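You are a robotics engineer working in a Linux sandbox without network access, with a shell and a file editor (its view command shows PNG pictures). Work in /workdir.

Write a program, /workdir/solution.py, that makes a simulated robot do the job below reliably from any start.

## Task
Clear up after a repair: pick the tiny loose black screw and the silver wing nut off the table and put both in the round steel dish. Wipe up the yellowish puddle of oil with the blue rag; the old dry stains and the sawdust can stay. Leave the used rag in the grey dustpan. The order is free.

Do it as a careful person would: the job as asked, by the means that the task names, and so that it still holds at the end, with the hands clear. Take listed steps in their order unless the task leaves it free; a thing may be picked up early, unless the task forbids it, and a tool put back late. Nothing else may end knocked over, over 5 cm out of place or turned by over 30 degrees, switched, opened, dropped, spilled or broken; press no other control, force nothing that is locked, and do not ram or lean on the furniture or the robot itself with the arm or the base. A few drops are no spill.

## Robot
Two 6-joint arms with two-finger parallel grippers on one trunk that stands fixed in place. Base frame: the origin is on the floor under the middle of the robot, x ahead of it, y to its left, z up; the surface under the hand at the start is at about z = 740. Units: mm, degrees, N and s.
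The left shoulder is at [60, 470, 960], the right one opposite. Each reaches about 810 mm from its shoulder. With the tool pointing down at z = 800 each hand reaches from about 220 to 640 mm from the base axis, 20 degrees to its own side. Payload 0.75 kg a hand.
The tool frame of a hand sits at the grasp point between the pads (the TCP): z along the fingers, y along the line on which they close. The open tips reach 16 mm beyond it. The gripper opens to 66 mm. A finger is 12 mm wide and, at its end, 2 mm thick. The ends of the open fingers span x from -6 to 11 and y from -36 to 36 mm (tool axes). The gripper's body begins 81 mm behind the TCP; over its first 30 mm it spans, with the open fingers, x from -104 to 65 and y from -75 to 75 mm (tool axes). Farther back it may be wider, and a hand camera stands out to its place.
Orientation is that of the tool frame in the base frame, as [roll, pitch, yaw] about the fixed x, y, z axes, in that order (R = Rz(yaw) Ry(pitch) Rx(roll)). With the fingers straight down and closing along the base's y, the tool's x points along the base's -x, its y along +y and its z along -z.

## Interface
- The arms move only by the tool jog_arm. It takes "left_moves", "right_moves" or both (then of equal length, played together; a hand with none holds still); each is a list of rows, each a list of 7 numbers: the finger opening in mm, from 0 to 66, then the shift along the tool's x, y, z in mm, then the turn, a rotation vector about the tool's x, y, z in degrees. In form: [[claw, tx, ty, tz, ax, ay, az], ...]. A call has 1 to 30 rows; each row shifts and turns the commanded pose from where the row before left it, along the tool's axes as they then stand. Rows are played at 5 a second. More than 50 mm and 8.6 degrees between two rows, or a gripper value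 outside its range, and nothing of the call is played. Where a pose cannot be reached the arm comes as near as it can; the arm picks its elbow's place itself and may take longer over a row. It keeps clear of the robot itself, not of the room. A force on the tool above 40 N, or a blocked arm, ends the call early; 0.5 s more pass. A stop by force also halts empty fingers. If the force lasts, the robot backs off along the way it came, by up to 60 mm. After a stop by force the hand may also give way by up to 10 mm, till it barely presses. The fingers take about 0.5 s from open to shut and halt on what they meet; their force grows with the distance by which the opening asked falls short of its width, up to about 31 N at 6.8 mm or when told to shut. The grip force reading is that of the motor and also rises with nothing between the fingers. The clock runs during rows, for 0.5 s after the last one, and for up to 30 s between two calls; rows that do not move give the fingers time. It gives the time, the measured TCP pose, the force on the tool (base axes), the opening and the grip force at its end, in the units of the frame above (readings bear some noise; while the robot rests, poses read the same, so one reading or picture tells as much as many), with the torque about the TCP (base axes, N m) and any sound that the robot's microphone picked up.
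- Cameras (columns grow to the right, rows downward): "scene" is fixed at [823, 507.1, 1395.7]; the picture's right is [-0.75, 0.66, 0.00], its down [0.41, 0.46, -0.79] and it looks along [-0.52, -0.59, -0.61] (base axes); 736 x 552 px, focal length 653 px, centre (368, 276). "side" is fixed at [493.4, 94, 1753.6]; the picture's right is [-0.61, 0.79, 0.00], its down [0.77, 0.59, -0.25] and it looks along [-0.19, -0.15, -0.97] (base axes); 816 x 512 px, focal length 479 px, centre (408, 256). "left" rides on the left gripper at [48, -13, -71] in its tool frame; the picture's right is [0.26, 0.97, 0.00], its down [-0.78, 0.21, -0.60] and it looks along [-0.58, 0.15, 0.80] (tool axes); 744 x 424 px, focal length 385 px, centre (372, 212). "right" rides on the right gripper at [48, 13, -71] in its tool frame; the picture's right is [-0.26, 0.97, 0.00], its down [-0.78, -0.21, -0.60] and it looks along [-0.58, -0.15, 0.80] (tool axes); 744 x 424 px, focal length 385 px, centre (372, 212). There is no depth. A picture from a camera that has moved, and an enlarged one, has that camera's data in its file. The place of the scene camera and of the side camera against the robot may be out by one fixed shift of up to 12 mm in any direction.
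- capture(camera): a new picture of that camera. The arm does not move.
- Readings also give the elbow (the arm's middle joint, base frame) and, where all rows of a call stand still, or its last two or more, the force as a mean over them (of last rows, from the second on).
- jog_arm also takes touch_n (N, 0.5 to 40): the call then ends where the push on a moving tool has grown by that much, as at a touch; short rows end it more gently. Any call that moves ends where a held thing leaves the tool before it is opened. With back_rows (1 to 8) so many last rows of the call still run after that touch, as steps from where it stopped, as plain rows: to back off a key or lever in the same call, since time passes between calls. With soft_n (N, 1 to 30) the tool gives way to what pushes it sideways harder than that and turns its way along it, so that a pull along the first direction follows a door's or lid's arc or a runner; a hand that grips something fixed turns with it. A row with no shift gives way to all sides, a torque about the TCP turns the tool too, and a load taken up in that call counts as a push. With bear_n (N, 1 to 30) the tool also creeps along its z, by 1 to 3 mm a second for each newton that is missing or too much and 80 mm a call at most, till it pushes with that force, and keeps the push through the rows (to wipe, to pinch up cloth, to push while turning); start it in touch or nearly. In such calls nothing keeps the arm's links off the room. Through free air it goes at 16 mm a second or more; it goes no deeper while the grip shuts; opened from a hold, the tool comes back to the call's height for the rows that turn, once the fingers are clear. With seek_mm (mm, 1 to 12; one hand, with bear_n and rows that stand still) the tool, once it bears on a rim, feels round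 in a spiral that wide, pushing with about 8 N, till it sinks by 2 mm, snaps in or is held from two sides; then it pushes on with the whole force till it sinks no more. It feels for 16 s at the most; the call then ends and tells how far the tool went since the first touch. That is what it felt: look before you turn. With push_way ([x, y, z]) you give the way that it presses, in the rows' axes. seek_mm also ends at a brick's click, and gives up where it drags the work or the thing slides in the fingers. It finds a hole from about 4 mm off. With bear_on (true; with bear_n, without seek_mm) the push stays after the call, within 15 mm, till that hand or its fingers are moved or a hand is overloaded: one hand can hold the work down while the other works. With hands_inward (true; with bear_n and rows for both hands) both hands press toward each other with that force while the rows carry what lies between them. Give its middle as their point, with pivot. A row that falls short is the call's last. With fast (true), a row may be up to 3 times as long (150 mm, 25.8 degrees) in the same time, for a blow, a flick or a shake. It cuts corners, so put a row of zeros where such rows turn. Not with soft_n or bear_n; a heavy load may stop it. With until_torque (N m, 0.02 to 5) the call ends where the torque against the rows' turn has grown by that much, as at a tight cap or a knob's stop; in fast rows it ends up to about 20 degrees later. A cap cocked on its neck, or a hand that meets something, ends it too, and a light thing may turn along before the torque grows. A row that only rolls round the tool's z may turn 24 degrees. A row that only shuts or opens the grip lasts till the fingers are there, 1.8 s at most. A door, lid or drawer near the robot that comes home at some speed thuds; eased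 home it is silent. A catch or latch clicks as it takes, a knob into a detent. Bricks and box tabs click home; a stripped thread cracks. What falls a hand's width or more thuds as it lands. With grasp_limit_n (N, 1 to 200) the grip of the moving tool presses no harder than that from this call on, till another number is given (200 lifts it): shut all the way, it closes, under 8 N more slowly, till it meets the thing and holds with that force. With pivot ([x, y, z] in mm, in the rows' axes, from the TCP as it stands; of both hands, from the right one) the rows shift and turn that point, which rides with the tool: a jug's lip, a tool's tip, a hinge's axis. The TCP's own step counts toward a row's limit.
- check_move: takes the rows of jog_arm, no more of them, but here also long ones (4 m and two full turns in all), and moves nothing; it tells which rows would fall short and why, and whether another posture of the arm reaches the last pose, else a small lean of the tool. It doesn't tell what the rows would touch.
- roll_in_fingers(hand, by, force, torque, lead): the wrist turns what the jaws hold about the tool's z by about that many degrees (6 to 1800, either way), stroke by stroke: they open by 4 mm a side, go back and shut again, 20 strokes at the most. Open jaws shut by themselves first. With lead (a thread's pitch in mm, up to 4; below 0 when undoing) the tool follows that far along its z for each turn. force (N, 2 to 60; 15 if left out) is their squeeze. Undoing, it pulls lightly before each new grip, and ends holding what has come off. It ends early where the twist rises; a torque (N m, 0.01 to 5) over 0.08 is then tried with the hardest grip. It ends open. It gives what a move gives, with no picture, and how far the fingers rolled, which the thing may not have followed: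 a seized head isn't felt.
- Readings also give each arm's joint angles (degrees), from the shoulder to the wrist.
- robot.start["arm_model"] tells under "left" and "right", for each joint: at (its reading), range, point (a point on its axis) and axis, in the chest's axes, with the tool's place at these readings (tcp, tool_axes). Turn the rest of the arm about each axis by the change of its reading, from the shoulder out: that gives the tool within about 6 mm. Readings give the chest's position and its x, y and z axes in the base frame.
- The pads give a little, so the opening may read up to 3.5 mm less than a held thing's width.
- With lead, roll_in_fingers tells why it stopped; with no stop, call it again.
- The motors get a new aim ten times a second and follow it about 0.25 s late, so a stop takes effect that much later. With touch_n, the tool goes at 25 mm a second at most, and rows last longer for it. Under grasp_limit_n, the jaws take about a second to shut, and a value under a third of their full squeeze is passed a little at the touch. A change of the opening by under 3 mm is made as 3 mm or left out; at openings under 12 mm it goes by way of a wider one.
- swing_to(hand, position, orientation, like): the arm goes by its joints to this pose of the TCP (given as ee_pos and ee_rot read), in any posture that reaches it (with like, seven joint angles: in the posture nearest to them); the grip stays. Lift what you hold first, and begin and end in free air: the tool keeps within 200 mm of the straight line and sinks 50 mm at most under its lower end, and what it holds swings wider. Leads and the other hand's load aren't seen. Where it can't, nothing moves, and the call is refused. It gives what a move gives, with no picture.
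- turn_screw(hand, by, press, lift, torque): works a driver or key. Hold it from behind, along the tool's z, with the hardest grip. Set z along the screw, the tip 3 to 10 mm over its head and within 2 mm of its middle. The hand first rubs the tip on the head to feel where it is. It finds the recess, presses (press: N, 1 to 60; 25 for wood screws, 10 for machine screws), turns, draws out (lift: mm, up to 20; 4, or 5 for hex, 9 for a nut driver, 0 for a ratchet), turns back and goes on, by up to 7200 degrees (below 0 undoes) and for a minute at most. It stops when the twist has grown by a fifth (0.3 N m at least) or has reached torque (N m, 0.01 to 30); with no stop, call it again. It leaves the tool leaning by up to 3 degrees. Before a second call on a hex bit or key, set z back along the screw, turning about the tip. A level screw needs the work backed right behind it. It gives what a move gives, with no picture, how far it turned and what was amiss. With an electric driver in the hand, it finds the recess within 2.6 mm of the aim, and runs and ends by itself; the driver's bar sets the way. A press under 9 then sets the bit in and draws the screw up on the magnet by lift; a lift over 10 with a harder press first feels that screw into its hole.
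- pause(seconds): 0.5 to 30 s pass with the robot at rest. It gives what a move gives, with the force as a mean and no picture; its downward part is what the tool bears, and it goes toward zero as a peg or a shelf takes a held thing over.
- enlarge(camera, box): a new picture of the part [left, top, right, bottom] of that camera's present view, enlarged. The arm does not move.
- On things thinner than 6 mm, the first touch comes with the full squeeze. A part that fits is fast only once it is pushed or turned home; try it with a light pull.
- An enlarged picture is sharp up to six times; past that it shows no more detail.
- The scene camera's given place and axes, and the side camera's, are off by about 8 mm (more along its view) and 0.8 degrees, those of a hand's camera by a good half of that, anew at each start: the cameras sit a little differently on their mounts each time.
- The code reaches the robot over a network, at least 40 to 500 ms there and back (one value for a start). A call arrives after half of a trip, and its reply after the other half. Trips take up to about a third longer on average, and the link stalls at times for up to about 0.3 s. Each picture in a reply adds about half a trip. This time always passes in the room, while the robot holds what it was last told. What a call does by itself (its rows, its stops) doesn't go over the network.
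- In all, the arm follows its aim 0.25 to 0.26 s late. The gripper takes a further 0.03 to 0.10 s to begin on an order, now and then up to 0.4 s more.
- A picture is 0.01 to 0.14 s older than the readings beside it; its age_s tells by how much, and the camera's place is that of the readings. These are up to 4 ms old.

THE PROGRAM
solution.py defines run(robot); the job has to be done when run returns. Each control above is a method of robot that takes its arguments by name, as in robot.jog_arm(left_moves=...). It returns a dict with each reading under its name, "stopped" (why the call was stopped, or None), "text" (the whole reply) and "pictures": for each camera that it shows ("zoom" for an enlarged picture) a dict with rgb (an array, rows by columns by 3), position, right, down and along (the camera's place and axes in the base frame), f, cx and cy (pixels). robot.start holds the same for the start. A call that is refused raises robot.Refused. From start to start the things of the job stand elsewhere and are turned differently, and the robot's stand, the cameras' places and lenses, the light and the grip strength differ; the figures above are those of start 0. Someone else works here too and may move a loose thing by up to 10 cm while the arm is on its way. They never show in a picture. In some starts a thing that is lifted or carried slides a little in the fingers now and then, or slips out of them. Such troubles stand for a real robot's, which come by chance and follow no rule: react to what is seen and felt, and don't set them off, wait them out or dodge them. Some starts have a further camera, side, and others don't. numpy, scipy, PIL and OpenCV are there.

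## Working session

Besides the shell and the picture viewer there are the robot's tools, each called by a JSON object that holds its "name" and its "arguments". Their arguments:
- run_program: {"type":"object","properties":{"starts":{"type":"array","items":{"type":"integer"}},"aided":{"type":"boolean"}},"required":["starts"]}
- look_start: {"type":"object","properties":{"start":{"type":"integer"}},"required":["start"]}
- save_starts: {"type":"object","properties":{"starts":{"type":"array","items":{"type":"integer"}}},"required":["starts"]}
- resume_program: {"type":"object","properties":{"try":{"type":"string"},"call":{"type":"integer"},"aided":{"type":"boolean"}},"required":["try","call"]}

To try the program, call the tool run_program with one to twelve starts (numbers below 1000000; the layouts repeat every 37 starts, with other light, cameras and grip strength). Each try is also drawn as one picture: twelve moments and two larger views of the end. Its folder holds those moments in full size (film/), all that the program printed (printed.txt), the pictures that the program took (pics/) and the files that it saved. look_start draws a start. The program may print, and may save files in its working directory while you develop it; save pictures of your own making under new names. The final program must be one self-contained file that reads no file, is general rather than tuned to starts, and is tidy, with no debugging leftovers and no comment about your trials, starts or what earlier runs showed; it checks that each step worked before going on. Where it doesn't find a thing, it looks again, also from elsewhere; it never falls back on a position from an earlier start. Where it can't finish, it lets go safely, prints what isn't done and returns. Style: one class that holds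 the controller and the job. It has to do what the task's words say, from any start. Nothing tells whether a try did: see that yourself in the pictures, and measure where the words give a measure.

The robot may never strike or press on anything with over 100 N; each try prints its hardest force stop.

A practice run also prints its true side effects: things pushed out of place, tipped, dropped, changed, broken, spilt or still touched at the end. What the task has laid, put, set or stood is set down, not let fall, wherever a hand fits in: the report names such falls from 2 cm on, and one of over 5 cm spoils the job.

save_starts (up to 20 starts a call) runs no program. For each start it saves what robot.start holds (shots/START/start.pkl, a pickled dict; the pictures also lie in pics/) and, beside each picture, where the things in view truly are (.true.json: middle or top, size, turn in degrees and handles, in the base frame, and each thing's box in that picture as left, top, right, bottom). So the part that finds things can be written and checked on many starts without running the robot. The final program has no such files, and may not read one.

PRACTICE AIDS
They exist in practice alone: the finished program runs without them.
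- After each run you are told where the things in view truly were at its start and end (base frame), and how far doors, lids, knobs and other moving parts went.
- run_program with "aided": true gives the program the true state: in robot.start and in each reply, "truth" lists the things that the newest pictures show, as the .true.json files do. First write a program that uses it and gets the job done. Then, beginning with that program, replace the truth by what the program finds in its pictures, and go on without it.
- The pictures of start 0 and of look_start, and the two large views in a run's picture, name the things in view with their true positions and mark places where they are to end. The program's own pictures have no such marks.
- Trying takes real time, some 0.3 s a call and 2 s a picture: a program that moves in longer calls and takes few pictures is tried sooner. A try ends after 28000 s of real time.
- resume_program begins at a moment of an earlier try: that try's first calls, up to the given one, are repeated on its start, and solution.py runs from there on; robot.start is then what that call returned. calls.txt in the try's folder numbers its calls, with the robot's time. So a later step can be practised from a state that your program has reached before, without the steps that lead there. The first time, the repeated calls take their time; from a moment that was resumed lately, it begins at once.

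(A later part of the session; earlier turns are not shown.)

```bash
cd /workdir; sed -n 330,760p dev/core.py
```

```text
        lit += steep * shown
        clear += table
        blue += steep * (shown & bluish & (cold > green + 0.15))
        oil += table * (red - green > -0.15) * np.clip(green - cold - 1.5 * np.maximum(red - green, 0), 0, 0.4)
    return blue / np.maximum(lit, 0.02), oil / np.maximum(clear, 1), clear > 0


def largest(mask):
    labels, count = ndimage.label(ndimage.binary_opening(mask))
    return labels == 1 + np.bincount(labels.ravel())[1:].argmax() if count else labels > 0


def strokes(points, spacing=13.0):
    """A zigzag that sweeps the patch covered by these points."""
    middle = points.mean(0)
    axes = np.linalg.svd((points - middle)[:, :2], full_matrices=False)[2]
    along, across = ((points - middle)[:, :2] @ axes.T).T
    lanes = int(np.ptp(across) / spacing) + 1
    path = []
    for lane, offset in enumerate(across.min() + (np.arange(lanes) + 0.5) * np.ptp(across) / lanes):
        near = along[np.abs(across - offset) <= np.abs(across - offset).min() + spacing / 2]
        ends = [near.min() - 4, near.max() + 4][::1 if lane % 2 else -1]
        path += [middle + np.append(axes.T @ [end, offset], 0) for end in ends]


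class Cleanup:
    """Drives both arms and all cameras, and does the job with them."""

    def __init__(self, robot):
        self.robot = robot
        self.state = robot.start
        self.fixed = [name for name in robot.start['pictures'] if name not in HANDS]
        self.chain = {}
        for hand in HANDS:
            model, chest = robot.start['arm_model'][hand], np.array(robot.start['chest position'], float)
            axes, points = np.array(model['axis'])[JOINTS], np.array(model['point'])[JOINTS] + chest
            self.chain[hand] = SimpleNamespace(
                zero=np.array(model['at'])[JOINTS], limits=np.array(model['range'])[JOINTS],
                axes=axes / np.linalg.norm(axes, axis=1, keepdims=True), points=points, shoulder=points[1],
                tcp=np.array(model['tcp']) + chest,
                tool=Rotation.from_matrix(np.array(model['tool_axes']).T).as_matrix())
        # A hand's errors: joint offsets, shift of the arm, turn of its camera. A fixed camera's: turn, shift.
        self.error = {name: np.zeros(12 if name in HANDS else 6) for name in (*HANDS, *self.fixed)}
        self.mount = {hand: np.zeros(3) for hand in HANDS}
        self.white = {name: np.full(3, np.log(170)) for name in self.error}
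        self.gap = dict.fromkeys(HANDS, OPEN)
        self.reach = dict.fromkeys(HANDS, REACH)
        self.way = {hand: np.zeros(6) for hand in HANDS}
        self.trim = {hand: np.zeros((2, 6)) for hand in HANDS}
        self.command = {}
        self.busy = None
        self.overview = {}
        self.things = {}
        self.laid = set()
        self.doubted = {}
        self.misses = dict.fromkeys((*PARTS, 'rag'), 0)
        self.puddle = None
        self.oil = None
        self.wipes = 0

    # Kinematics

    def forward(self, hand, joints):
        chain = self.chain[hand]
        rotation, shift, axes, points = np.eye(3), np.zeros(3), [], []
        for axis, point, angle in zip(chain.axes, chain.points, joints - chain.zero):
            axes.append(rotation @ axis)
            points.append(rotation @ point + shift)
            step = turn(axis * angle)
            shift = shift + rotation @ (point - step @ point)
            rotation = rotation @ step
        position = rotation @ chain.tcp + shift
        jacobian = np.hstack([np.radians(np.cross(axes, position - np.array(points))), axes]).T
        return position, rotation @ chain.tool, jacobian

    def inverse(self, hand, position, rotation, joints):
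        for _ in range(40):
            p, r, jacobian = self.forward(hand, joints)
            miss = np.r_[position - p, r @ turn_between(r, rotation)]
            if np.abs(miss).max() < 0.002:
                break
            step = np.linalg.solve(jacobian.T @ jacobian + 1e-4 * np.eye(6), jacobian.T @ miss)
            joints = joints + step / max(1, np.abs(step).max() / 15)
        return joints

    def joints(self, hand):
        rotation = Rotation.from_euler('xyz', self.state[hand + '_ee_rot'], degrees=True).as_matrix()
        return self.inverse(hand, np.array(self.state[hand + '_ee_pos'], float), rotation,
                            np.array(self.state[hand + '_joint angles'], float)[JOINTS])

    def pose(self, hand, joints=None):
        """Where the tool really is at these joint readings."""
        error = self.error[hand]
        position, rotation, _ = self.forward(hand, (self.joints(hand) if joints is None else joints) + error[:6])
        return position + error[6:9], rotation

    def joints_for(self, hand, position, rotation, joints):
        """The joint readings that put the tool there, or as far out toward there as the arm reaches."""
        error = self.error[hand]
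        position = position - error[6:9]
        wrist = position - WRIST * rotation[:, 2] - self.chain[hand].shoulder
        excess = 1 - np.sqrt(self.reach[hand] ** 2 - wrist[2] ** 2) / np.linalg.norm(wrist[:2])
        position = position - max(excess, 0) * at_height(wrist, 0)
        return self.inverse(hand, position, rotation, joints + error[:6]) - error[:6]

    def within_limits(self, hand, joints, margin):
        low, high = self.chain[hand].limits.T
        return np.all((joints > low + margin) & (joints < high - margin))

    @staticmethod
    def facing(direction, lean):
        """Fingers down and leaning toward a direction, with the camera looking that way too."""
        bearing = np.degrees(np.arctan2(direction[1], direction[0]))
        return turn([0, 0, bearing]) @ turn([0, -lean, 0]) @ np.diag([-1.0, 1.0, -1.0])

    def station(self, hand, radius, bearing, height, lean, heading):
        outward, ahead = (turn([0, 0, angle if hand == 'right' else -angle])[:, 0] for angle in (bearing, heading))
        return at_height(self.chain[hand].shoulder + radius * outward, height), self.facing(ahead, lean)

    # Planning

    def clearance(self, points, besides=None):
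        """Distance of points from the robot's plank and from the rigid things on the table."""
        z = points[..., 2]
        gaps = [np.maximum(points[..., 0] - PLANK_FRONT, np.maximum(z - PLANK_TOP, TABLE + 22 - z))]
        for name, thing in self.things.items():
            if name == 'dish':
                wall = np.interp(z, [DISH_FLOOR, DISH_RIM], [60, 72])
                gaps.append(np.maximum(np.abs(apart(points, thing.position) - wall) - 4, z - DISH_RIM))
            elif name == 'dustpan':
                x, y, h = np.moveaxis((points - thing.position) @ turn([0, 0, thing.yaw]), -1, 0)
                back = np.abs(x + 82) - 9, np.abs(y) - 125, h - 53
                sides = np.abs(x - 24) - 110, np.abs(np.abs(y) - 122) - 5, h - np.minimum(53, 45 - 0.3 * x)
                handle = np.abs(x + 147) - 63, np.abs(y) - 14, h - 64
                gaps += [np.max(box, 0) for box in (back, sides, handle)]
            elif name in PARTS and name != besides:
                beside = apart(points, thing.position) - SHAPES[name].size / 2
                gaps.append(np.maximum(beside, z - thing.position[2] - 20))
        return np.min(gaps, 0)

    def plan(self, hand, spots, gap, name=None, axis=None):
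        """The easiest clear attitude that puts the fingertips on all these spots, closing across axis, or None."""
        spots, chain = np.atleast_2d(spots), self.chain[hand]
        outward = at_height(spots.mean(0) - chain.shoulder, 0)
        leans = [(0, 0)] + [(lean, side) for lean in range(3, 64, 3) for side in range(0, 360, 15)]
        lean, side, roll = np.array([(*leaning, roll) for leaning in leans for roll in range(-80, 81, 10)], float).T
        hinges = np.c_[np.sin(np.radians(side)), np.cos(np.radians(side)), 0 * side] * lean[:, None]
        rotations = (self.facing(outward, 0) @ Rotation.from_rotvec(-hinges, degrees=True).as_matrix()
                     @ Rotation.from_rotvec(roll[:, None] * UP, degrees=True).as_matrix())
        rise = -(rotations[:, 2] @ finger_points(gap, [0]).T).min(1)
        offsets = rise[:, None] * UP - rotations @ PAD_MIDDLE * [1, 1, 0]
        wrists = spots[:, None] + offsets - WRIST * rotations[:, :, 2] - self.error[hand][6:9]
        stretch = np.linalg.norm(wrists - chain.shoulder, axis=2).max(0)
        uneven = np.abs(rotations[:, 2, 1])
        askew = 0 * lean if axis is None else np.abs(rotations[:, :, 1] @ axis)
        cost = lean / 12 + np.abs(roll) / 120 + 6 * uneven + 8 * askew ** 2 + np.maximum(stretch - EASY_REACH, 0) / 30
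        order = np.flatnonzero((stretch < self.reach[hand]) & (uneven * gap < 3.5) & (askew < 0.6))
        points = hand_points(hand, gap)
        body = offsets[order, None] + points @ rotations[order].transpose(0, 2, 1)
        above_table = spots[0, 2] + body[:, points[:, 2] < -40, 2].min(1) - TABLE - 6
        room = np.min([above_table, *(self.clearance(spot + body, name).min(1) for spot in spots)], 0)
        order, cost = order[room > 1], (cost[order] + np.maximum(14 - room, 0) ** 2 / 25)[room > 1]
        mirror = np.sign(chain.axes[0, 2])
        for cost, i in sorted(zip(cost, order))[:20]:
            guess = np.array([mirror * np.degrees(np.arctan2(outward[1], outward[0])), 20, 90, 0, 70, mirror * roll[i]])
            if self.within_limits(hand, self.joints_for(hand, spots.mean(0) + offsets[i], rotations[i], guess), 5):
                return SimpleNamespace(hand=hand, rotation=rotations[i], offset=offsets[i], cost=cost,
                                       position=spots[0] + offsets[i])
        return None

    @staticmethod
    def cheapest(plans):
        return min((plan for plan in plans if plan), key=lambda plan: plan.cost, default=None)

    @staticmethod
    def easiest(grasps, next_step):
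        """The best of these grasps, favouring a hand that can also do the next step; None if neither can."""
        able = [hand for hand in HANDS if next_step(hand)]
        return min((grasp for grasp in grasps if grasp and able),
                   key=lambda grasp: grasp.cost + (0 if grasp.hand in able else 2.5), default=None)

    def plan_in_dish(self, hand, name):
        """A place on the dish's floor; only if neither hand fits in that far, one a little above it."""
        for height in (0, 10, 20):
            plans = {h: self.plan_at_level(h, name, DISH_FLOOR + height) for h in HANDS}
            if any(plans.values()):
                break
        return plans[hand]

    def plan_at_level(self, hand, name, level):
        centre = at_height(self.things['dish'].position, level)
        toward = self.facing(self.chain[hand].shoulder - centre, 0)
        spots = [centre - radius * (turn([0, 0, angle]) @ toward[:, 0])
                 for radius, angle in ((24, 90), (24, -90), (32, 42), (32, -42), (28, 135), (28, -135))]
        return self.cheapest(self.plan(hand, spot, RELEASE[name], name) for spot in spots)

    def plan_on_table(self, hand, name, shared):
        """A free place on the table to leave a thing at: a near one, or one that both hands reach."""
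        spots = plane_grid(FREE_TABLE, 20, TABLE).reshape(-1, 3)
        free = np.minimum(self.footing(spots, name), spots[:, 0] - PLANK_FRONT - 30)
        if name in PARTS and self.oil is not None and len(self.oil):
            free = np.minimum(free, apart(spots[:, None], self.oil).min(1) + 15)
        marks = [self.chain[h].shoulder for h in HANDS] if shared else [self.pose(hand)[0]]
        distance = np.max([apart(spots, mark) for mark in marks], 0)
        for spot in spots[np.argsort(distance - 4 * np.minimum(free, 90 if name == 'rag' else 60))[:12]]:
            plans = {h: self.plan(h, spot, RELEASE[name], name) for h in (HANDS if shared else [hand])}
            if all(plans.values()):
                return plans[hand]
        return None

    def footing(self, points, besides=None):
        """Distance along the table from the dish, the dustpan and the parts; below zero inside them."""
        gaps = [np.full(points.shape[:-1], np.inf)]
        for name, thing in self.things.items():
            if name == 'dish':
                gaps.append(apart(points, thing.position) - 75)
            elif name == 'dustpan':
                x, y, _ = np.moveaxis((points - thing.position) @ turn([0, 0, thing.yaw]), -1, 0)
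                gaps.append(np.maximum(np.abs(x - 24) - 110, np.abs(y) - 123))
                gaps.append(np.maximum(np.abs(x + 147) - 63, np.abs(y) - 13))
            elif name in PARTS and name != besides:
                gaps.append(apart(points, thing.position) - SHAPES[name].size / 2)
        return np.min(gaps, 0)

    def support(self, point):
        """Height of what lies under a point."""
        if 'dish' in self.things and apart(point, self.things['dish'].position) < 66:
            return DISH_FLOOR
        return TABLE + (4 if self.in_dustpan(point) else 0)

    def in_dustpan(self, points):
        if 'dustpan' not in self.things:
            return False
        pan = self.things['dustpan']
        x, y, _ = np.moveaxis((points - pan.position) @ turn([0, 0, pan.yaw]), -1, 0)
        return (np.abs(x - 24) < 110) & (np.abs(y) < 123)

    # Motion

    def aim(self, hand, joints):
        """The pose to command for these joint readings: it leads them by their sag and friction."""
        position, rotation, _ = self.forward(hand, joints)
        lever = apart(position - WRIST * rotation[:, 2], self.chain[hand].shoulder) / 1000
        lead = self.trim[hand] + [[-0.17, -0.11 - 5.11 * lever, -0.68, -0.17, -0.29, -0.18],
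                                  [0.17, 0.57 - 1.67 * lever, 0.06, 0.17, 0.2, 0.18]]
        return self.forward(hand, joints + lead.mean(0) + self.way[hand] * (lead[1] - lead[0]) / 2)[:2]

    def synchronise(self, hand):
        """Rows are steps from the commanded pose, so make that pose a known one."""
        self.way[hand] = np.zeros(6)
        position, rotation = self.command[hand] = self.aim(hand, self.joints(hand))
        with suppress(self.robot.Refused):
            self.state = self.robot.swing_to(
                hand=hand, position=position.tolist(), like=list(self.state[hand + '_joint angles']),
                orientation=Rotation.from_matrix(rotation).as_euler('xyz', degrees=True).tolist())

    def jog(self, hand, rows):
        """Play these rows. Tells whether they all ran."""
        for first in range(0, len(rows), 30):
            self.state = self.robot.jog_arm(**{hand + '_moves': np.array(rows[first:first + 30], float).tolist()})
            if self.state['stopped']:
                position, rotation = self.pose(hand)
                stretch = np.linalg.norm(position - WRIST * rotation[:, 2] - self.chain[hand].shoulder)
                if 'force' in self.state['stopped'] and stretch > EASY_REACH:
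                    # In a nearly straight arm the joints' friction reads as a large force.
                    self.reach[hand] = min(self.reach[hand], stretch) - 4
                self.synchronise(hand)
                return False
        return True

    def move(self, hand, *poses, step=35.0, free=True, steady=False):
        """Go through these poses in straight lines. Tells whether the hand got there.

        A free move touches nothing, so the lead learns from it. A steady one keeps the lead, lest the hand swerve.
        """
        path = [self.joints(hand)]
        origin, facing = self.pose(hand, path[0])
        for position, rotation in poses:
            swivel = turn_between(facing, rotation)
            count = int(max(np.linalg.norm(position - origin) / step, np.linalg.norm(swivel) / 6.5)) + 1
            for share in np.arange(1, count + 1) / count:
                path.append(self.joints_for(hand, origin + (position - origin) * share,
                                            facing @ turn(swivel * share), path[-1]))
            origin, facing = position, rotation
        if not self.within_limits(hand, np.array(path[1:]), 1):
            return False
        rows = []
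        for before, joints in zip(path, path[1:]):
            if not steady:
                self.way[hand] = np.clip(self.way[hand] + (joints - before) / 0.08, -1, 1)
            (p0, r0), (p1, r1) = self.command[hand], self.aim(hand, joints)
            spin = turn_between(r0, r1)
            parts = int(max(np.linalg.norm(p1 - p0) / 48, np.linalg.norm(spin) / 8.3)) + 1
            rows += [[self.gap[hand], *((p1 - p0) @ r0 @ turn(spin * i / parts) / parts), *(spin / parts)]
                     for i in range(parts)]
            self.command[hand] = p1, r1
        if not self.jog(hand, rows):
            return False
        if np.linalg.norm(self.pose(hand)[0] - self.pose(hand, path[-1])[0]) > (12 if free else 25):
            self.synchronise(hand)
            return False
        if free:
            lag = np.clip(path[-1] - self.joints(hand), -0.5, 0.5) * [self.way[hand] == -1, self.way[hand] == 1]
            self.trim[hand] = np.clip(self.trim[hand] + 0.6 * lag, -1, 1)
        return True

    def travel(self, hand, position, rotation, lowest, step=35.0):
        """Go up, across at the lowest clear height from lowest on, and down. The hand turns along with the arm."""
        origin, facing = self.pose(hand)
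        shares = np.linspace(0, 1, 31)
        places = origin + (position - origin) * shares[:, None]
        frames = [self.facing(place - self.chain[hand].shoulder, 0) for place in places]
        own = frames[0].T @ facing
        swivel = turn_between(own, frames[-1].T @ rotation)
        rotations = [frame @ own @ turn(swivel * share) for frame, share in zip(frames, shares)]
        swept = places[:, None] * [1, 1, 0] + hand_points(hand, self.gap[hand]) @ np.transpose(rotations, (0, 2, 1))
        height = lowest
        while height < CRUISE and self.clearance(swept + height * UP).min() < 10:
            height += 4
        up, *across = [(at_height(places[i], max(height, places[i, 2])), rotations[i]) for i in (0, 10, 20, 30)]
        return ((origin[2] > height - 2 or self.move(hand, up, step=step)) and self.move(hand, *across, step=step)
                and (position[2] >= height or self.move(hand, (position, rotation), step=step)))

    def approach(self, hand, place, heights, free=True):
        """Go down toward a place in stages, with a look round after each. Tells whether the way stayed clear."""
        return all(self.move(hand, (place.position + height * UP, place.rotation), step=14, free=free)
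                   and not self.disturbed(hand) for height in heights)

    def touch_down(self, hand, place, depth, push):
        """Sink on a place in short steps, to depth below it at most, till the hand pushes on something.

        Returns the position that was last aimed at, or None if the hand was stopped.
        """
        free_force = np.clip(self.state[hand + '_contact_force'][2], 4, 7)
        for height in np.arange(4, -depth - 1, -2):
            if not self.move(hand, (place.position + height * UP, place.rotation), free=False, steady=True):
                return None
            if self.state[hand + '_contact_force'][2] > free_force + push:
                break
        return place.position + height * UP

    def grip(self, hand, gap):
        self.gap[hand] = float(gap)
        for _ in range(2):
            if self.jog(hand, [[gap, 0, 0, 0, 0, 0, 0]] * 2):
                break

    def holds(self, hand):
        return self.gap[hand] == 0 and self.state[hand + '_finger_gap'] > 0.5

    def park(self, hand):
        """Take an empty hand up and out of the way."""
        for _ in range(3):
            position, rotation = self.pose(hand)
            if position[2] < CRUISE - 60:
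                self.move(hand, (position + 45 * UP, rotation), step=12)
            self.gap[hand] = OPEN
            if self.travel(hand, *self.station(hand, *PARK), CRUISE):
                break
        self.synchronise(hand)

    # Cameras

    def look(self, camera, box=None):
        if box is None:
            picture = self.robot.capture(camera=camera)['pictures'][camera]
        else:
            picture = self.robot.enlarge(camera=camera, box=[float(v) for v in box])['pictures']['zoom']
        rgb = np.asarray(picture['rgb'], np.float32)
        axes = np.array([picture[key] for key in ('right', 'down', 'along')], float)
        view = SimpleNamespace(
            camera=camera, rgb=rgb, shade=np.log(cv2.cvtColor(rgb, cv2.COLOR_RGB2GRAY) + 3), white=self.white[camera],
            f=picture['f'], centre=np.array([picture['cx'], picture['cy']], float),
            given=(np.array(picture['position'], float), axes))
        if camera in HANDS:
            view.joints = self.joints(camera)
            view.read = self.forward(camera, view.joints)[:2]
        return self.correct(view)

    def correct(self, view):
        """Give a view the camera's real place and axes."""
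        (position, axes), error = view.given, self.error[view.camera]
        if view.camera in HANDS:
            (p0, r0), (p1, r1) = view.read, self.pose(view.camera, view.joints)
            r2 = r1 @ turn(error[9:])
            view.position = p1 + TIP * r1[:, 2] + r2 @ ((position - p0) @ r0 + self.mount[view.camera] - TIP * UP)
            view.axes = axes @ r0 @ r2.T
        else:
            view.position, view.axes = position + error[3:], axes @ turn(error[:3]).T
        return view

    def zoom(self, camera, point, radius):
        """A list with an enlarged view of the surroundings of a point, or an empty one if they are out of sight."""
        whole = self.overview[camera]
        if camera in HANDS:
            whole = self.correct(SimpleNamespace(**{**vars(whole), 'joints': self.joints(camera)}))
        corners = project(whole, point + np.r_[ring(radius, 0), ring(radius / 2, radius / 2)])
        low, high = np.clip([corners.min(0) - 10, corners.max(0) + 10], 0, whole.shade.shape[::-1])
        return [self.look(camera, [*low, *high])] if np.all(high - low > 20) else []

    def observe(self, point, radius):
        """Fresh views of the surroundings of a point, from the fixed cameras and from the idle hands."""
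        idle = [hand for hand in HANDS if hand != self.busy]
        for hand in idle:
            position = self.station(hand, *PARK)[0]
            ahead = point - position
            heading = turn([0, 0, np.clip(np.degrees(np.arctan2(ahead[1], ahead[0])), -75, 75)])[:, 0]
            upright = self.facing(heading, 0)
            sight = upright @ turn([0, -24, 0])[:, 2]
            rotation = Rotation.align_vectors([ahead + 40 * heading - 70 * UP], [sight])[0].as_matrix() @ upright
            if np.linalg.norm(turn_between(self.pose(hand)[1], rotation)) > 4:
                self.move(hand, (position, rotation))
        return [view for camera in (*self.fixed, *idle) for view in self.zoom(camera, point, radius)]

    def tour(self, stations):
        """Views from the fixed cameras and from both hands at these stations."""
        views = [self.look(camera) for camera in self.fixed]
        for hand in HANDS:
            for station in stations:
                self.move(hand, self.station(hand, *station))
                views.append(self.look(hand))
            self.park(hand)
        return views

    def calibrate_mount(self, hand, views):
        """Find how the hand's camera sits against the fingers, from their outline."""
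        view, shade = views[-1], np.max([v.shade for v in views], axis=0)
        points, outward = finger_edges(self.state[hand + '_finger_gap'])
        position, rotation = self.pose(hand, view.joints)
        shift = np.zeros(3)
```

```bash
cd /workdir; sed -n 760,1215p dev/core.py
```

```text
        shift = np.zeros(3)
        for span in (12, 5, 2, 0.8, 0.3):
            shifts, image = lattice(shift, span, 13), np.exp(blur(shade, 0.7 + span / 3))
            inside, outside = (
                sample(image, project(view, position + (points + aside * outward - shifts[:, None]) @ rotation.T))
                for aside in (-0.25 - span / 6, 0.25 + span / 6))
            shift = shifts[(outside - inside).sum(1).argmax()]
        self.mount[hand] = shift

    def calibrate(self, views):
        """Find the errors of arms and cameras by making all views agree on the table's speckle."""
        for hand in HANDS:
            self.calibrate_mount(hand, [view for view in views if view.camera == hand])
        step = 1.25
        grid = plane_grid(BENCH, step, TABLE)
        spread = np.concatenate([[3, 1, 1, 5, 1.5, 4, 2, 2, 3, 0.4, 0.4, 0.4] if name in HANDS else [0.6] * 3 + [9] * 3
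                                 for name in self.error])
        cuts = np.cumsum([len(error) for error in self.error.values()])[:-1]

        def misfit(errors):
            self.error = dict(zip(self.error, np.split(errors, cuts)))
            terms = [errors / spread]
            for view in views:
                self.correct(view)
                if view.camera in HANDS:
                    terms.append((self.pose(view.camera, view.joints)[0] - view.read[0]) / 10)
            for a, b, in_a, in_b in links:
                terms.append((project(b, on_plane(a, in_a, TABLE)) - in_b).ravel() / 2)
                terms.append((project(a, on_plane(b, in_b, TABLE)) - in_a).ravel() / 2)
            return np.concatenate(terms)

        for reach in (44, 36, 8):
            grains = [grain(self.correct(view), grid) for view in views]
            links = []
            for i, a in enumerate(views):
                for j, b in enumerate(views[:i]):
                    pairs = match_grain(grains[i], grains[j], reach)
                    if pairs is not None:
                        spots = grid[0, 0] + np.insert(pairs * step, 2, 0, axis=2)
                        links.append((a, b, project(a, spots[:, 0]), project(b, spots[:, 1])))
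            start = np.concatenate(list(self.error.values()))
            misfit(least_squares(misfit, start, loss='soft_l1', x_scale=spread, max_nfev=15).x)
        for camera, white in self.white.items():
            table = np.vstack([sample(view.rgb, project(view, grid))[bare]
                               for view, (_, bare) in zip(views, grains) if view.camera == camera])
            if len(table):
                white[:] = np.log(np.median(table, axis=0) + 3)
        self.overview = {view.camera: view for view in views}

    # Finding things

    def candidates(self, name, views, box):
        """The likeliest places of a rigid thing in this part of the bench."""
        if name in PARTS:
            grid = plane_grid(box, 1.5, TABLE + 6)
            merit = specks(views, grid, name == 'screw') * self.could_lie_at(name, grid)
            seeds = grid[merit > 0][np.argsort(-merit[merit > 0])[:10]]
            return fit_shape(name, views, [at_height(seed, self.support(seed)) for seed in seeds], 12)
        counts = np.ceil(np.subtract(box[2:], box[:2]) / 220)
        span = np.max(np.subtract(box[2:], box[:2]) / counts) / 2
        return fit_shape(name, views, plane_grid(box, 2 * span, TABLE).reshape(-1, 3) + [span, span, 0], span)

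    def detect(self, name, views, box, lenient=False):
        """Look for a thing in this part of the bench and remember it. Returns it, or None."""
        if name == 'rag':
            thing = self.detect_rag(views, box)
        else:
            fits = self.candidates(name, views, box)
            if name in PARTS:
                thing = next(filter(None, (self.confirm(name, fit.position, 9, lenient) for fit in fits)), None)
            else:
                thing = next((fit for fit in fits if convinces(name, fit, lenient)), None)
        if thing:
            self.things[name] = thing
        return thing

    def confirm(self, name, place, span, lenient):
        """The part, if enlarged views show it within span of this place."""
        views = self.observe(place, span + 24)
        part = examine(name, views, place, span) if len(views) > 1 else None
        return part if part and convinces(name, part, lenient) else None

    def could_lie_at(self, name, points):
        near = np.min([apart(points, self.chain[hand].shoulder) for hand in HANDS], 0) < 730
        others = [self.things[part] for part in PARTS if part != name and part in self.things]
        return np.all([near, points[..., 0] > PLANK_FRONT, *(apart(points, part.position) > 12 for part in others)], 0)

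    def detect_rag(self, views, box):
        step = 3.0
        grid = plane_grid(box, step, TABLE + 10)
        cloth = ndimage.binary_fill_holes(largest(colour_maps(views, grid)[0] > 0.55))
        if cloth.sum() * step ** 2 < 3000:
            return None
        depth = ndimage.distance_transform_edt(np.pad(cloth, 1))[1:-1, 1:-1] * step
        return SimpleNamespace(position=grid[cloth].mean(0), points=grid[cloth], depth=depth[cloth])

    def find(self, name):
        """See a thing afresh: first where it last was, then all over the bench, from one set of places and another."""
        last = self.things.pop(name, None)
        if last and name in PARTS:
            part = self.confirm(name, at_height(last.position, self.support(last.position)), 24, name in self.laid)
            if part:
                self.things[name] = part
                return part
        if last:
            radius = 250 if name == 'rag' else 120
            extent = radius + (0 if name == 'rag' else SHAPES[name].size / 2)
            if self.detect(name, self.observe(last.position, extent), square(last.position, radius)):
                return self.things[name]
        for stations in (SURVEY, SEARCH):
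            if self.detect(name, self.tour(stations), BENCH):
                return self.things[name]
        return None

    def still_there(self, name, seen):
        """Whether to reach for a thing: the hand sees it, or it was doubted before and found at this place again."""
        place, doubted = self.things[name].position, self.doubted.pop(name, None)
        if seen or (doubted is not None and apart(place, doubted) < 10):
            return True
        self.doubted[name] = place
        return False

    def has_moved(self, name):
        """Whether the dish or the dustpan is now somewhere else."""
        if name not in self.things:
            return False
        last = self.things[name]
        views = self.observe(last.position, 110 + SHAPES[name].size / 2)
        still = fit_shape(name, views, [last.position], SHAPES[name].step)[0]
        now = self.candidates(name, views, square(last.position, 110))[0]
        if apart(now.position, last.position) > 8 and now.merit > 1.6 * still.merit and convinces(name, now, True):
            self.things[name] = now
        return self.things[name] is now

    def disturbed(self, hand):
        """Whether the dish or the dustpan, if near enough to get in this hand's way, is now somewhere else."""
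        here = self.pose(hand)[0]
        return any([self.has_moved(name) for name in VESSELS
                    if name in self.things and apart(here, self.things[name].position) < SHAPES[name].size + 150])

    def detect_oil(self, views):
        """Update the points where there is oil. The first time, that is the largest oily patch on the table."""
        if self.puddle is None:
            grid = plane_grid(BENCH, 2.0, TABLE)
            patch = largest((colour_maps(views, grid)[1] > 0.17) & (self.footing(grid) > 0))
            if patch.sum() > 100:
                self.puddle = self.oil = grid[patch]
        else:
            grid = plane_grid(square(self.puddle.mean(0), 110), 2.0, TABLE)
            _, oil, seen = colour_maps(views, grid)
            near = apart(grid[:, :, None], self.puddle[::7]).min(2) < 50
            left = ndimage.binary_opening((oil > 0.09) & near, np.ones((2, 2)))
            hidden = ~seen & (apart(grid[:, :, None], self.oil[::3]).min(2, initial=np.inf) < 3)
            self.oil = grid[left | hidden]

    # Carrying

    def carry(self, hand, name, planner):
        """Take a held thing to above the place that the planner gives. Returns that place, or None."""
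        for _ in range(4):
            place = self.holds(hand) and planner()
            if not place:
                break
            arrived = self.travel(hand, at_height(place.position, CARRY[name]), place.rotation, CARRY[name], step=25)
            self.things[name].position = at_height(self.pose(hand)[0], TABLE)
            if arrived and self.holds(hand) and not self.disturbed(hand):
                return place
        return None

    def lower(self, hand, name, planner):
        """Bring a held thing to just above the place that the planner gives. Returns that place, or None."""
        for _ in range(3):
            place = self.carry(hand, name, planner)
            if not place or (self.approach(hand, place, STAGES[name], free=name in PARTS) and self.holds(hand)):
                return place
        return None

    def set_down(self, hand, name, planner):
        """Stand the held thing where the planner says and lift the fingers off it. Tells whether that was done."""
        place = self.lower(hand, name, planner)
        if not place:
            return False
        self.touch_down(hand, place, 2, 3)
        self.synchronise(hand)
        spot = self.pose(hand)[0] - place.offset
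        self.things[name].position = at_height(spot, self.support(spot))
        if self.holds(hand):
            self.laid.add(name)
        self.grip(hand, RELEASE[name])
        self.move(hand, (self.pose(hand)[0] + 30 * UP, place.rotation), step=10)
        return True

    def put_on_table(self, hand, name, shared):
        self.set_down(hand, name, lambda: self.plan_on_table(hand, name, shared))

    @contextmanager
    def handling(self, hand, name):
        """While a hand is at a thing. However that ends, what it still holds is set down and the hand is parked."""
        self.busy = hand
        self.laid.discard(name)
        try:
            yield
        finally:
            with suppress(self.robot.Refused):
                self.put_on_table(hand, name, shared=False)
            if self.gap[hand] == 0:
                self.grip(hand, RELEASE[name])
            self.park(hand)
            self.busy = None

    # The screw and the wing nut

    def in_dish(self, name):
        return (name in self.things and 'dish' in self.things
                and apart(self.things[name].position, self.things['dish'].position) < 64)

    def sight(self, hand, name, span, like=None):
        """See a part again with the hand that is over it. Tells whether it is there."""
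        place = self.things[name].position
        views = self.zoom(hand, place, span + SHAPES[name].size)
        part = examine(name, views, place, span, like) if views else None
        if part and convinces(name, part, True):
            self.things[name] = part
        return self.things[name] is part

    def plan_grasp(self, hand, name):
        return self.plan(hand, self.things[name].position, 30, name, self.things[name].axis)

    def off_centre(self, grasp, name):
        """The level step that would put the middle of the pads at a part."""
        return at_height(self.things[name].position + grasp.offset - self.pose(grasp.hand)[0], 0)

    def straddle(self, grasp, name):
        """Lower the open fingers round a part. Tells whether it is then well between the pads.

        Taken by their edge, it would shoot out.
        """
        hand, misses = grasp.hand, self.misses[name]
        grasp.position = self.things[name].position + grasp.offset
        if (not self.move(hand, *[(grasp.position + height * UP, grasp.rotation) for height in (36, 11)], step=8)
                or self.disturbed(hand)):
            return False
        for _ in range(8):
            miss = self.off_centre(grasp, name)
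            if np.linalg.norm(miss) < 1.5:
                break
            grasp.position += 0.7 * miss
            self.move(hand, (grasp.position + 11 * UP, grasp.rotation), free=False, steady=True)
        self.touch_down(hand, grasp, 4 + 2 * min(misses, 3), 3.5 + min(misses, 3))
        self.synchronise(hand)
        seen = self.sight(hand, name, max(9 - 2 * misses, 3), self.things[name])
        along, across, _ = self.off_centre(grasp, name) @ grasp.rotation
        return (seen or misses > 0) and abs(along) < 3.5 + misses / 2 and abs(across) < 6

    def pick_part(self, grasp, name):
        """Look at a part from close above, take it and lift it. Tells whether it came along."""
        hand = grasp.hand
        self.gap[hand] = 30.0
        if not (self.travel(hand, grasp.position + 110 * UP, grasp.rotation, CRUISE)
                and self.approach(hand, grasp, (62, 32))
                and self.still_there(name, self.sight(hand, name, 9, self.things[name]))):
            return False
        if self.straddle(grasp, name):
            self.grip(hand, 0)
        if self.holds(hand):
            self.move(hand, (self.pose(hand)[0] + 22 * UP, grasp.rotation), step=8)
        self.misses[name] += not self.holds(hand)
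        return self.holds(hand)

    def put_in_dish(self, hand, name):
        """Set the held part down in the dish, or for the other hand. Tells whether it is then seen in the dish."""
        if self.set_down(hand, name, lambda: self.plan_in_dish(hand, name)):
            return self.sight(hand, name, 12) and self.in_dish(name)
        self.put_on_table(hand, name, shared=True)
        return False

    def check_part(self, name):
        """See where a part is now. One that was set down in the dish, and shows nowhere else, is still in it."""
        stowed = self.things[name] if name in self.laid and self.in_dish(name) else None
        if not self.find(name) and stowed:
            self.things[name] = stowed

    def stow_part(self, name):
        """Put a part in the dish, by way of the other hand if need be."""
        for _ in range(6):
            if name not in self.things or 'dish' not in self.things or self.in_dish(name):
                break
            grasp = self.easiest((self.plan_grasp(hand, name) for hand in HANDS),
                                 lambda hand: self.plan_in_dish(hand, name))
            if not grasp:
                break
            with self.handling(grasp.hand, name):
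                seen = self.pick_part(grasp, name) and self.put_in_dish(grasp.hand, name)
            if self.has_moved('dish') or not seen:
                self.check_part(name)

    # The rag

    def plan_pinch(self, hand):
        rag = self.things['rag']
        merit = np.minimum(rag.depth, 35) - 0.5 * apart(rag.points, rag.position)
        merit -= 2 * np.maximum(apart(rag.points, self.chain[hand].shoulder) - 685, 0)
        merit -= 2 * np.maximum(30 - self.clearance(rag.points), 0)
        for i in np.argsort(-merit)[:400:40]:
            pinch = self.plan(hand, at_height(rag.points[i], self.support(rag.points[i]) + 2), 50)
            if pinch and rag.depth[i] > 8:
                pinch.cost += apart(rag.points[i], rag.position) / 10
                return pinch
        return None

    def pick_rag(self, pinch):
        """Pinch up a fold of the rag, if it still lies there. Tells whether it came along."""
        hand, spot = pinch.hand, pinch.position - pinch.offset
        self.gap[hand] = 50.0
        if not (self.travel(hand, pinch.position + 110 * UP, pinch.rotation, CRUISE)
                and self.approach(hand, pinch, (62, 25), free=False)):
            return False
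        bare = colour_maps([self.look(hand)], plane_grid(square(spot, 18), 2.0, spot[2] + 4))[2]
        if not self.still_there('rag', bare.mean() < 0.15):
            return False
        self.move(hand, (pinch.position + 8 * UP, pinch.rotation), step=10, free=False)
        self.touch_down(hand, pinch, 2 + 2 * min(self.misses['rag'], 3), 3 + 2 * min(self.misses['rag'], 3))
        self.grip(hand, 0)
        if self.holds(hand):
            self.move(hand, (pinch.position + 100 * UP, pinch.rotation), step=15)
        self.misses['rag'] += not self.holds(hand)
        return self.holds(hand)

    def is_wiped(self):
        return self.oil is not None and len(self.oil) < 3

    def worth_wiping(self):
        return self.oil is not None and not self.is_wiped() and self.wipes < 7 and any(map(self.plan_wipe, HANDS))

    def plan_wipe(self, hand):
        """Strokes over the oil or, where something stands too close, as near to it as the hand gets."""
        table = plane_grid(square(self.oil.mean(0), 120), 2.0, TABLE).reshape(-1, 3)
        for margin in (-12, -6, 0, 10, 20):
            free = table[self.footing(table) > margin]
            patch = free[KDTree(free).query(self.oil)[1]]
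            wiping = self.plan(hand, np.vstack([patch.mean(0), strokes(patch)]), 4)
            if wiping:
                wiping.path = strokes(patch) + wiping.offset
                return wiping
        return None

    def plan_in_dustpan(self, hand):
        return self.plan(hand, at_height(self.things['dustpan'].position, TABLE + 18), RELEASE['rag'])

    def wipe(self, hand):
        """Press the rag on the oil, sweep it to and fro, lift it aside and see what is left."""
        self.wipes += 1
        wiping = self.lower(hand, 'rag', lambda: self.plan_wipe(hand))
        if not wiping:
            return
        pressed = self.touch_down(hand, wiping, 4, 3)
        if pressed is not None:
            path = (*wiping.path, *wiping.path[-2::-1])
            self.move(hand, *[(at_height(spot, pressed[2]), wiping.rotation) for spot in path], step=12, free=False)
        self.things['rag'].position = at_height(self.pose(hand)[0], TABLE)
        inward = at_height(self.chain[hand].shoulder - wiping.position, 0)
        wiping.position += inward * min(170 / np.linalg.norm(inward), 1 - 280 / np.linalg.norm(inward))
        if self.carry(hand, 'rag', lambda: wiping):
            self.detect_oil(self.observe(self.puddle.mean(0), 110))

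    def put_in_dustpan(self, hand):
        """Set the rag down in the dustpan, or for the other hand."""
        if not self.set_down(hand, 'rag', lambda: self.plan_in_dustpan(hand)):
            self.put_on_table(hand, 'rag', shared=True)

    def is_discarded(self):
        return ('rag' in self.things and 'rag' in self.laid
                and np.mean(self.in_dustpan(self.things['rag'].points)) > 0.9)

    def use_rag(self):
        """Wipe up the oil and leave the rag in the dustpan, passing it between the hands if need be."""
        for _ in range(6):
            wet = self.worth_wiping()
            if 'rag' not in self.things or (not wet and (self.is_discarded() or 'dustpan' not in self.things)):
                break
            pinch = self.easiest(map(self.plan_pinch, HANDS), self.plan_wipe if wet else self.plan_in_dustpan)
            if not pinch:
                break
            hand = pinch.hand
            with self.handling(hand, 'rag'):
                if self.pick_rag(pinch):
                    while wet and self.holds(hand) and self.plan_wipe(hand):
                        self.wipe(hand)
                        wet = self.worth_wiping()
                    if wet:
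                        self.put_on_table(hand, 'rag', shared=True)
                    elif 'dustpan' in self.things:
                        self.put_in_dustpan(hand)
            self.has_moved('dustpan')
            self.find('rag')
            if self.puddle is not None:
                self.detect_oil(self.observe(self.puddle.mean(0), 110))

    # The job

    def detect_missing(self, views, lenient=False):
        for name in THINGS:
            if name not in self.things:
                self.detect(name, views, BENCH, lenient)
        if self.puddle is None:
            self.detect_oil(views)

    def knows_all(self):
        return len(self.things) == len(THINGS) and self.puddle is not None

    def survey(self):
        """Look over the bench, calibrate on those views, and find the things of the job."""
        for hand in HANDS:
            self.synchronise(hand)
            self.park(hand)
        views = self.tour(SURVEY)
        self.calibrate(views)
        self.detect_missing(views)
        if not self.knows_all():
            self.detect_missing(self.tour(SEARCH))

    def review(self):
        """See that both parts are still in the dish, and look again for anything that is lost."""
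        self.has_moved('dish')
        for name in PARTS:
            self.check_part(name)
        if not self.knows_all():
            self.detect_missing(self.tour(SURVEY + SEARCH), lenient=True)

    def undone(self):
        checks = {**{f'the {name} is not in the dish': self.in_dish(name) for name in PARTS},
                  'the oil is not wiped up': self.is_wiped(), 'the rag is not in the dustpan': self.is_discarded()}
        return [fault for fault, done in checks.items() if not done]

    @staticmethod
    def attempt(step, *arguments):
        """Run one step of the job; if it breaks off, the others still get their turn."""
        try:
            step(*arguments)
        except Exception as error:
            print(f'The step {step.__name__} broke off: {error!r}')

    def work(self):
        self.attempt(self.survey)
        for _ in range(3):
            for name in PARTS:
                self.attempt(self.stow_part, name)
            self.attempt(self.use_rag)
            self.attempt(self.review)
            if not self.undone():
                break
        print('Not done: ' + '; '.join(self.undone()) + '.' if self.undone() else 'Done.')


def run(robot):
    Cleanup(robot).work()
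```

```bash
cd /workdir; ls runs | tail -12; ls dev; d=$(ls -d runs/*033*770902* 2>/dev/null); echo $d; ls $d | head; cat $d/printed.txt; cat dev/devcls.py
```

```text
031_start431967
031_start584004
031_start845472
032_start431967
033_start114810
033_start240158
033_start354149
033_start431967
033_start770902
033_start849364
033_start850738
033_start917181
__pycache__
an.py
an1.py
an2.py
an3.py
an4.py
an5.py
an6.py
an7.py
an8.py
build.sh
core.py
core_v1.py
core_v2.py
core_v3.py
core_v4.py
core_v5.py
core_v6.py
cov.py
ctl.py
devcls.py
ends.py
env.py
ev1.py
ev2.py
ev3.py
ex2.py
ex3.py
ex4.py
exp_grip.py
exp_resume.py
exp_screw.py
exp_touch.py
feas.py
hand.py
kin.py
lg.sh
m1.py
m2.py
m3.py
m4.py
mont.py
noside.py
oil.py
oil2.py
oil3.py
pickstarts.py
sc.py
sh.py
show.py
slip.py
t_lean.py
t_plank.py
t_s.py
t_s2.py
t_survey.py
t_w.py
tail_collect.py
truth.py
tstat.py
tstat2.py
runs/033_start770902
calls.txt
film
film.png
pics
printed.txt
solution.py
Not done: the wing nut is not in the dish.


import resource, pickle, time, traceback, copy
TN={'screw':'hex socket screw','wing nut':'wing nut','dish':'steel parts dish','dustpan':'dustpan_top','rag':'shop rag'}
class Spy:
    def __init__(s,robot,dev): s._r=robot; s._d=dev; s.start=robot.start; s.Refused=robot.Refused
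    def __getattr__(s,k):
        f=getattr(s._r,k)
        def g(**kw):
            r=f(**kw); s._d.note(r)
            if r.get('stopped'): s._d.log('   !!',k,r['stopped'][:110])
            return r
        return g
_fit_shape=fit_shape; _examine=examine
DEV=None; NOSIDE=False
def _rest(name,f): return [L[0].pieces is f.pieces for L in SHAPES[name].lies].index(True)
def _err(name,f):
    tp=DEV.tp(name); return None if tp is None else (f.position-tp)[:2].round(0)
def fit_shape(name,views,seeds,span):
    fs=_fit_shape(name,views,seeds,span); d=DEV
    if not fs or not views or not d or span<9 or (len(views)<5 and name not in PARTS): return fs
    f=fs[0]
    d.log('   fit %s v%d.. n%d -> %s yaw %.0f rest %d score %.2f next %s | err %s'%(name,views[0].id,len(views),f.position.round(0),f.yaw,_rest(name,f),f.score,[round(float(g.score),2) for g in fs[1:] if apart(g.position,f.position)>10],_err(name,f)))
    return fs
def examine(name,views,place,span,like=None):
    f=_examine(name,views,place,span,like); DEV.log('   ex %s v%d n%d %s -> %.2f r%d yaw %.0f d %s err %s'%(name,views[0].id,len(views),place.round(0),f.score,_rest(name,f),f.yaw,(f.position-place)[:2].round(0),_err(name,f))); return f
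class Dev(Cleanup):
    def __init__(s, robot):
        global DEV; DEV=s
        s.f=open('log.txt','w'); s.shots=[]; s.T={}; s.fits=[]; s.tag=''; s.ex=[]
        super().__init__(Spy(robot,s)); s.note(robot.start)
        if NOSIDE: s.fixed.remove('side'); del s.error['side'], s.white['side']
    def note(s,r):
        for t in r.get('truth',[]) or []: s.T[t['name']+('_top' if 'top' in t else '')]=t
    def tp(s,name):
        t=s.T.get(TN[name]); return None if t is None else np.array(t.get('top',t.get('centre')),float)
    def log(s,*a): print(*a,file=s.f,flush=True)
    def look(s,camera,box=None):
        v=super().look(camera,box); v.tag=s.tag; v.id=len(s.shots); v.gap=s.state.get(camera+'_finger_gap'); v.T=dict(s.T); c=copy.copy(v); c.rgb=cv2.imencode('.png',v.rgb.astype(np.uint8))[1]; del c.shade; s.shots.append(c); return v
    def move(s,hand,*poses,**kw):
        ok=super().move(hand,*poses,**kw); p,R=s.pose(hand)
        if getattr(s,'quiet',None) is not None: s.quiet.append((p,s.state[hand+'_contact_force']))
        elif not ok or p[2]<830: s.log('%5.1f %s -> %s err %s lean %.0f F %s gap %.1f'%(s.state['clock'],hand,poses[-1][0].round(0),(p-poses[-1][0]).round(1),np.degrees(np.arccos(-R[2,2])),s.state[hand+'_contact_force'],s.state[hand+'_finger_gap']), '' if ok else 'FAILED')
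        return ok
    def grip(s,hand,gap):
        super().grip(hand,gap); s.log('%5.1f %s grip %s -> %.1f/%.1f %s'%(s.state['clock'],hand,gap,s.state[hand+'_finger_gap'],s.state[hand+'_gripper_force'],s.pose(hand)[0].round(1)))
    def touch_down(s,hand,place,depth,push):
        s.quiet=[]; r=super().touch_down(hand,place,depth,push); q=s.quiet; s.quiet=None
        s.log('%5.1f %s touch %s:'%(s.state['clock'],hand,place.position.round(0)),' '.join('%.1f/%.0fN'%(p[2]-place.position[2],F[2]) for p,F in q),'xy',(s.pose(hand)[0]-place.position)[:2].round(1),'F',s.state[hand+'_contact_force'],'' if r is not None else 'FAILED'); return r
    def straddle(s,g,name):
        p0=s.things[name].position; r=super().straddle(g,name)
        s.log('   %s straddle %s off(seen) %s  off(read) %s'%('' if r else '!!',name,(s.off_centre(g,name)@g.rotation).round(1),(at_height(p0+g.offset-s.pose(g.hand)[0],0)@g.rotation).round(1))); return r
    def has_moved(s,name):
        r=super().has_moved(name)
        if r: s.log('   MOVED',name,s.things[name].position.round(0),round(s.things[name].score,2),s.tp(name))
        return r
    def detect_oil(s,views):
        super().detect_oil(views); s.log('   oil v%d..'%views[0].id,None if s.oil is None else (len(s.oil),s.oil.mean(0).round(0) if len(s.oil) else ''))
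    def detect_rag(s,views,box):
        r=super().detect_rag(views,box); s.log('   rag v%d..'%views[0].id,r and (r.position.round(0),len(r.points)*9,round(float(np.mean(s.in_dustpan(r.points))),2)),s.tp('rag')); return r
    def calibrate(s,views):
        super().calibrate(views)
        s.log('cal')
        for k,v in s.error.items(): s.log(k,v,s.mount.get(k),np.exp(s.white[k]).round(0))
    def attempt(s,step,*a):
        try: step(*a)
        except Exception: s.log(traceback.format_exc()); print('BROKE')
    def still_there(s,name,seen):
        if not seen: s.log('   !! doubt',name,s.things[name].position.round(0),s.tp(name))
        return super().still_there(name,seen)
    def save(s):
        for v in s.shots[:12+len(s.fixed)]: s.correct(v)
        pickle.dump(dict(shots=s.shots,T=s.T,error=s.error,mount=s.mount,fits=s.fits,puddle=s.puddle),open('shots.pkl','wb'))
def _traced(n):
    f=getattr(Dev,n)
    def g(s,*a,**k):
        s.tag=n; s.log('%5.1f > %s %s'%(s.state['clock'],n,[x for x in a if isinstance(x,str)])); return f(s,*a,**k)
    setattr(Dev,n,g)
for _n in('pick_part','put_in_dish','set_down','park','review','find','pick_rag','wipe','put_in_dustpan','tour'): _traced(_n)
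def run(robot):
    np.set_printoptions(precision=2,suppress=True,linewidth=200)
    c=Dev(robot)
    try: job(c)
    except Exception: c.log(traceback.format_exc()); raise
    finally: c.log('cpu %.0f mem %.0f'%(time.process_time(),resource.getrusage(0).ru_maxrss/1024)); c.save()
def job(c): c.work()
```

```bash
cd /workdir; d=runs/033_start770902; cut -c1-170 $d/calls.txt | awk 'NR>=1' | grep -n "" | sed -n 1,400p | cut -c1-150 | awk 'NR>60' | head -230; ls $d/pics | wc -l; ls $d/film
```

```text
61:61 96.8 s jog_arm
62:62 100.2 s jog_arm
63:63 101.0 s swing_to
64:64 102.4 s jog_arm
65:65 105.5 s jog_arm
66:66 105.5 s enlarge
67:67 105.7 s enlarge
68:68 105.8 s enlarge
69:69 106.0 s enlarge
70:70 106.9 s jog_arm
71:71 107.9 s jog_arm
72:72 108.0 s enlarge
73:73 108.2 s enlarge
74:74 108.3 s enlarge
75:75 108.4 s enlarge
76:76 113.1 s jog_arm
77:77 114.3 s jog_arm
78:78 116.0 s jog_arm
79:79 116.8 s jog_arm
80:80 116.9 s enlarge
81:81 117.0 s enlarge
82:82 117.2 s enlarge
83:83 118.9 s jog_arm
84:84 119.0 s enlarge
85:85 119.1 s enlarge
86:86 119.3 s enlarge
87:87 121.0 s jog_arm
88:88 122.6 s jog_arm
89:89 122.7 s enlarge
90:90 122.8 s enlarge
91:91 123.0 s enlarge
92:92 124.7 s jog_arm
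93:93 124.8 s enlarge
94:94 124.9 s enlarge
95:95 125.0 s enlarge
96:96 125.6 s enlarge
97:97 127.1 s jog_arm
98:98 128.6 s jog_arm
99:99 132.0 s jog_arm
100:100 132.8 s swing_to
101:101 134.4 s jog_arm
102:102 137.5 s jog_arm
103:103 137.6 s enlarge
104:104 137.7 s enlarge
105:105 137.9 s enlarge
106:106 138.0 s enlarge
107:107 139.1 s jog_arm
108:108 140.1 s jog_arm
109:109 140.2 s enlarge
110:110 140.4 s enlarge
111:111 140.5 s enlarge
112:112 140.7 s enlarge
113:113 145.4 s jog_arm
114:114 146.6 s jog_arm
115:115 148.0 s jog_arm
116:116 148.8 s jog_arm
117:117 148.9 s enlarge
118:118 149.2 s enlarge
119:119 149.3 s enlarge
120:120 150.8 s jog_arm
121:121 150.9 s enlarge
122:122 151.0 s enlarge
123:123 151.2 s enlarge
124:124 152.7 s jog_arm
125:125 154.3 s jog_arm
126:126 154.4 s enlarge
127:127 154.5 s enlarge
128:128 154.7 s enlarge
129:129 156.3 s jog_arm
130:130 156.4 s enlarge
131:131 156.5 s enlarge
132:132 156.7 s enlarge
133:133 157.3 s enlarge
134:134 159.0 s jog_arm
135:135 160.6 s jog_arm
136:136 160.7 s enlarge
137:137 160.9 s enlarge
138:138 161.0 s enlarge
139:139 162.7 s jog_arm
140:140 162.8 s enlarge
141:141 163.0 s enlarge
142:142 163.1 s enlarge
143:143 165.0 s jog_arm
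144:144 166.6 s jog_arm
145:145 170.0 s jog_arm
146:146 170.8 s swing_to
147:147 172.4 s jog_arm
148:148 175.4 s jog_arm
149:149 175.6 s enlarge
150:150 175.7 s enlarge
151:151 175.8 s enlarge
152:152 176.0 s enlarge
153:153 176.9 s jog_arm
154:154 177.7 s jog_arm
155:155 177.8 s enlarge
156:156 177.9 s enlarge
157:157 178.1 s enlarge
158:158 178.2 s enlarge
159:159 183.0 s jog_arm
160:160 184.2 s jog_arm
161:161 185.6 s jog_arm
162:162 186.8 s jog_arm
163:163 186.9 s enlarge
164:164 188.6 s jog_arm
165:165 189.4 s jog_arm
166:166 190.2 s jog_arm
167:167 191.0 s swing_to
168:168 191.1 s enlarge
169:169 192.4 s jog_arm
170:170 193.6 s jog_arm
171:171 194.9 s jog_arm
172:172 197.9 s jog_arm
173:173 198.7 s jog_arm
174:174 198.8 s enlarge
175:175 198.9 s enlarge
176:176 199.1 s enlarge
177:177 200.6 s jog_arm
178:178 200.7 s enlarge
179:179 200.8 s enlarge
180:180 201.0 s enlarge
181:181 202.8 s jog_arm
182:182 204.3 s jog_arm
183:183 204.4 s enlarge
184:184 204.6 s enlarge
185:185 204.7 s enlarge
186:186 206.2 s jog_arm
187:187 206.3 s enlarge
188:188 206.4 s enlarge
189:189 206.6 s enlarge
190:190 207.9 s jog_arm
191:191 208.7 s jog_arm
192:192 209.5 s jog_arm
193:193 210.3 s swing_to
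194:194 211.6 s jog_arm
195:195 213.0 s jog_arm
196:196 213.1 s enlarge
197:197 214.6 s jog_arm
198:198 215.8 s jog_arm
199:199 219.6 s jog_arm
200:200 220.4 s swing_to
201:201 221.8 s jog_arm
202:202 225.0 s jog_arm
203:203 225.1 s enlarge
204:204 225.3 s enlarge
205:205 225.4 s enlarge
206:206 225.6 s enlarge
207:207 231.6 s jog_arm
208:208 232.8 s jog_arm
209:209 234.2 s jog_arm
210:210 235.4 s jog_arm
211:211 235.5 s enlarge
212:212 235.7 s enlarge
213:213 235.8 s enlarge
214:214 237.5 s jog_arm
215:215 237.6 s enlarge
216:216 237.8 s enlarge
217:217 237.9 s enlarge
218:218 238.5 s capture
219:219 239.6 s jog_arm
220:220 240.4 s jog_arm
221:221 241.2 s jog_arm
222:222 242.0 s jog_arm
223:223 242.8 s jog_arm
224:224 248.6 s jog_arm
225:225 250.6 s jog_arm
226:226 254.0 s jog_arm
227:227 257.7 s jog_arm
228:228 258.9 s jog_arm
229:229 259.0 s enlarge
230:230 259.2 s enlarge
231:231 259.3 s enlarge
232:232 260.6 s jog_arm
233:233 260.7 s enlarge
234:234 260.9 s enlarge
235:235 261.0 s enlarge
236:236 264.0 s jog_arm
237:237 265.2 s jog_arm
238:238 265.3 s enlarge
239:239 265.5 s enlarge
240:240 265.6 s enlarge
241:241 266.9 s jog_arm
242:242 267.0 s enlarge
243:243 267.2 s enlarge
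244:244 267.3 s enlarge
245:245 269.2 s jog_arm
246:246 270.4 s jog_arm
247:247 270.5 s enlarge
248:248 270.6 s enlarge
249:249 270.8 s enlarge
250:250 272.2 s jog_arm
251:251 272.2 s enlarge
252:252 272.4 s enlarge
253:253 272.6 s enlarge
254:254 274.2 s jog_arm
255:255 275.4 s jog_arm
256:256 275.5 s enlarge
257:257 275.7 s enlarge
258:258 275.8 s enlarge
259:259 277.1 s jog_arm
260:260 277.2 s enlarge
261:261 277.4 s enlarge
262:262 277.5 s enlarge
263:263 278.8 s jog_arm
264:264 285.5 s jog_arm
265:265 292.1 s jog_arm
266:266 298.7 s jog_arm
267:267 301.3 s jog_arm
268:268 303.5 s jog_arm
269:269 304.7 s jog_arm
270:270 304.8 s enlarge
271:271 304.9 s enlarge
272:272 305.1 s enlarge
273:273 306.4 s jog_arm
274:274 306.5 s enlarge
275:275 306.6 s enlarge
276:276 306.8 s enlarge
277:277 308.2 s jog_arm
278:278 308.3 s enlarge
279:279 308.5 s enlarge
280:280 308.6 s enlarge
281:281 309.9 s jog_arm
282:282 312.3 s jog_arm
283:283 313.3 s jog_arm
284:284 313.4 s enlarge
285:285 313.6 s enlarge
286:286 313.7 s enlarge
287:287 316.6 s jog_arm
288:288 316.7 s enlarge
289:289 316.9 s enlarge
290:290 317.0 s enlarge
414
00_0s.png
01_12s.png
02_30s.png
03_87s.png
04_106s.png
05_126s.png
06_148s.png
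07_175s.png
08_209s.png
09_264s.png
10_317s.png
11_363s.png
```

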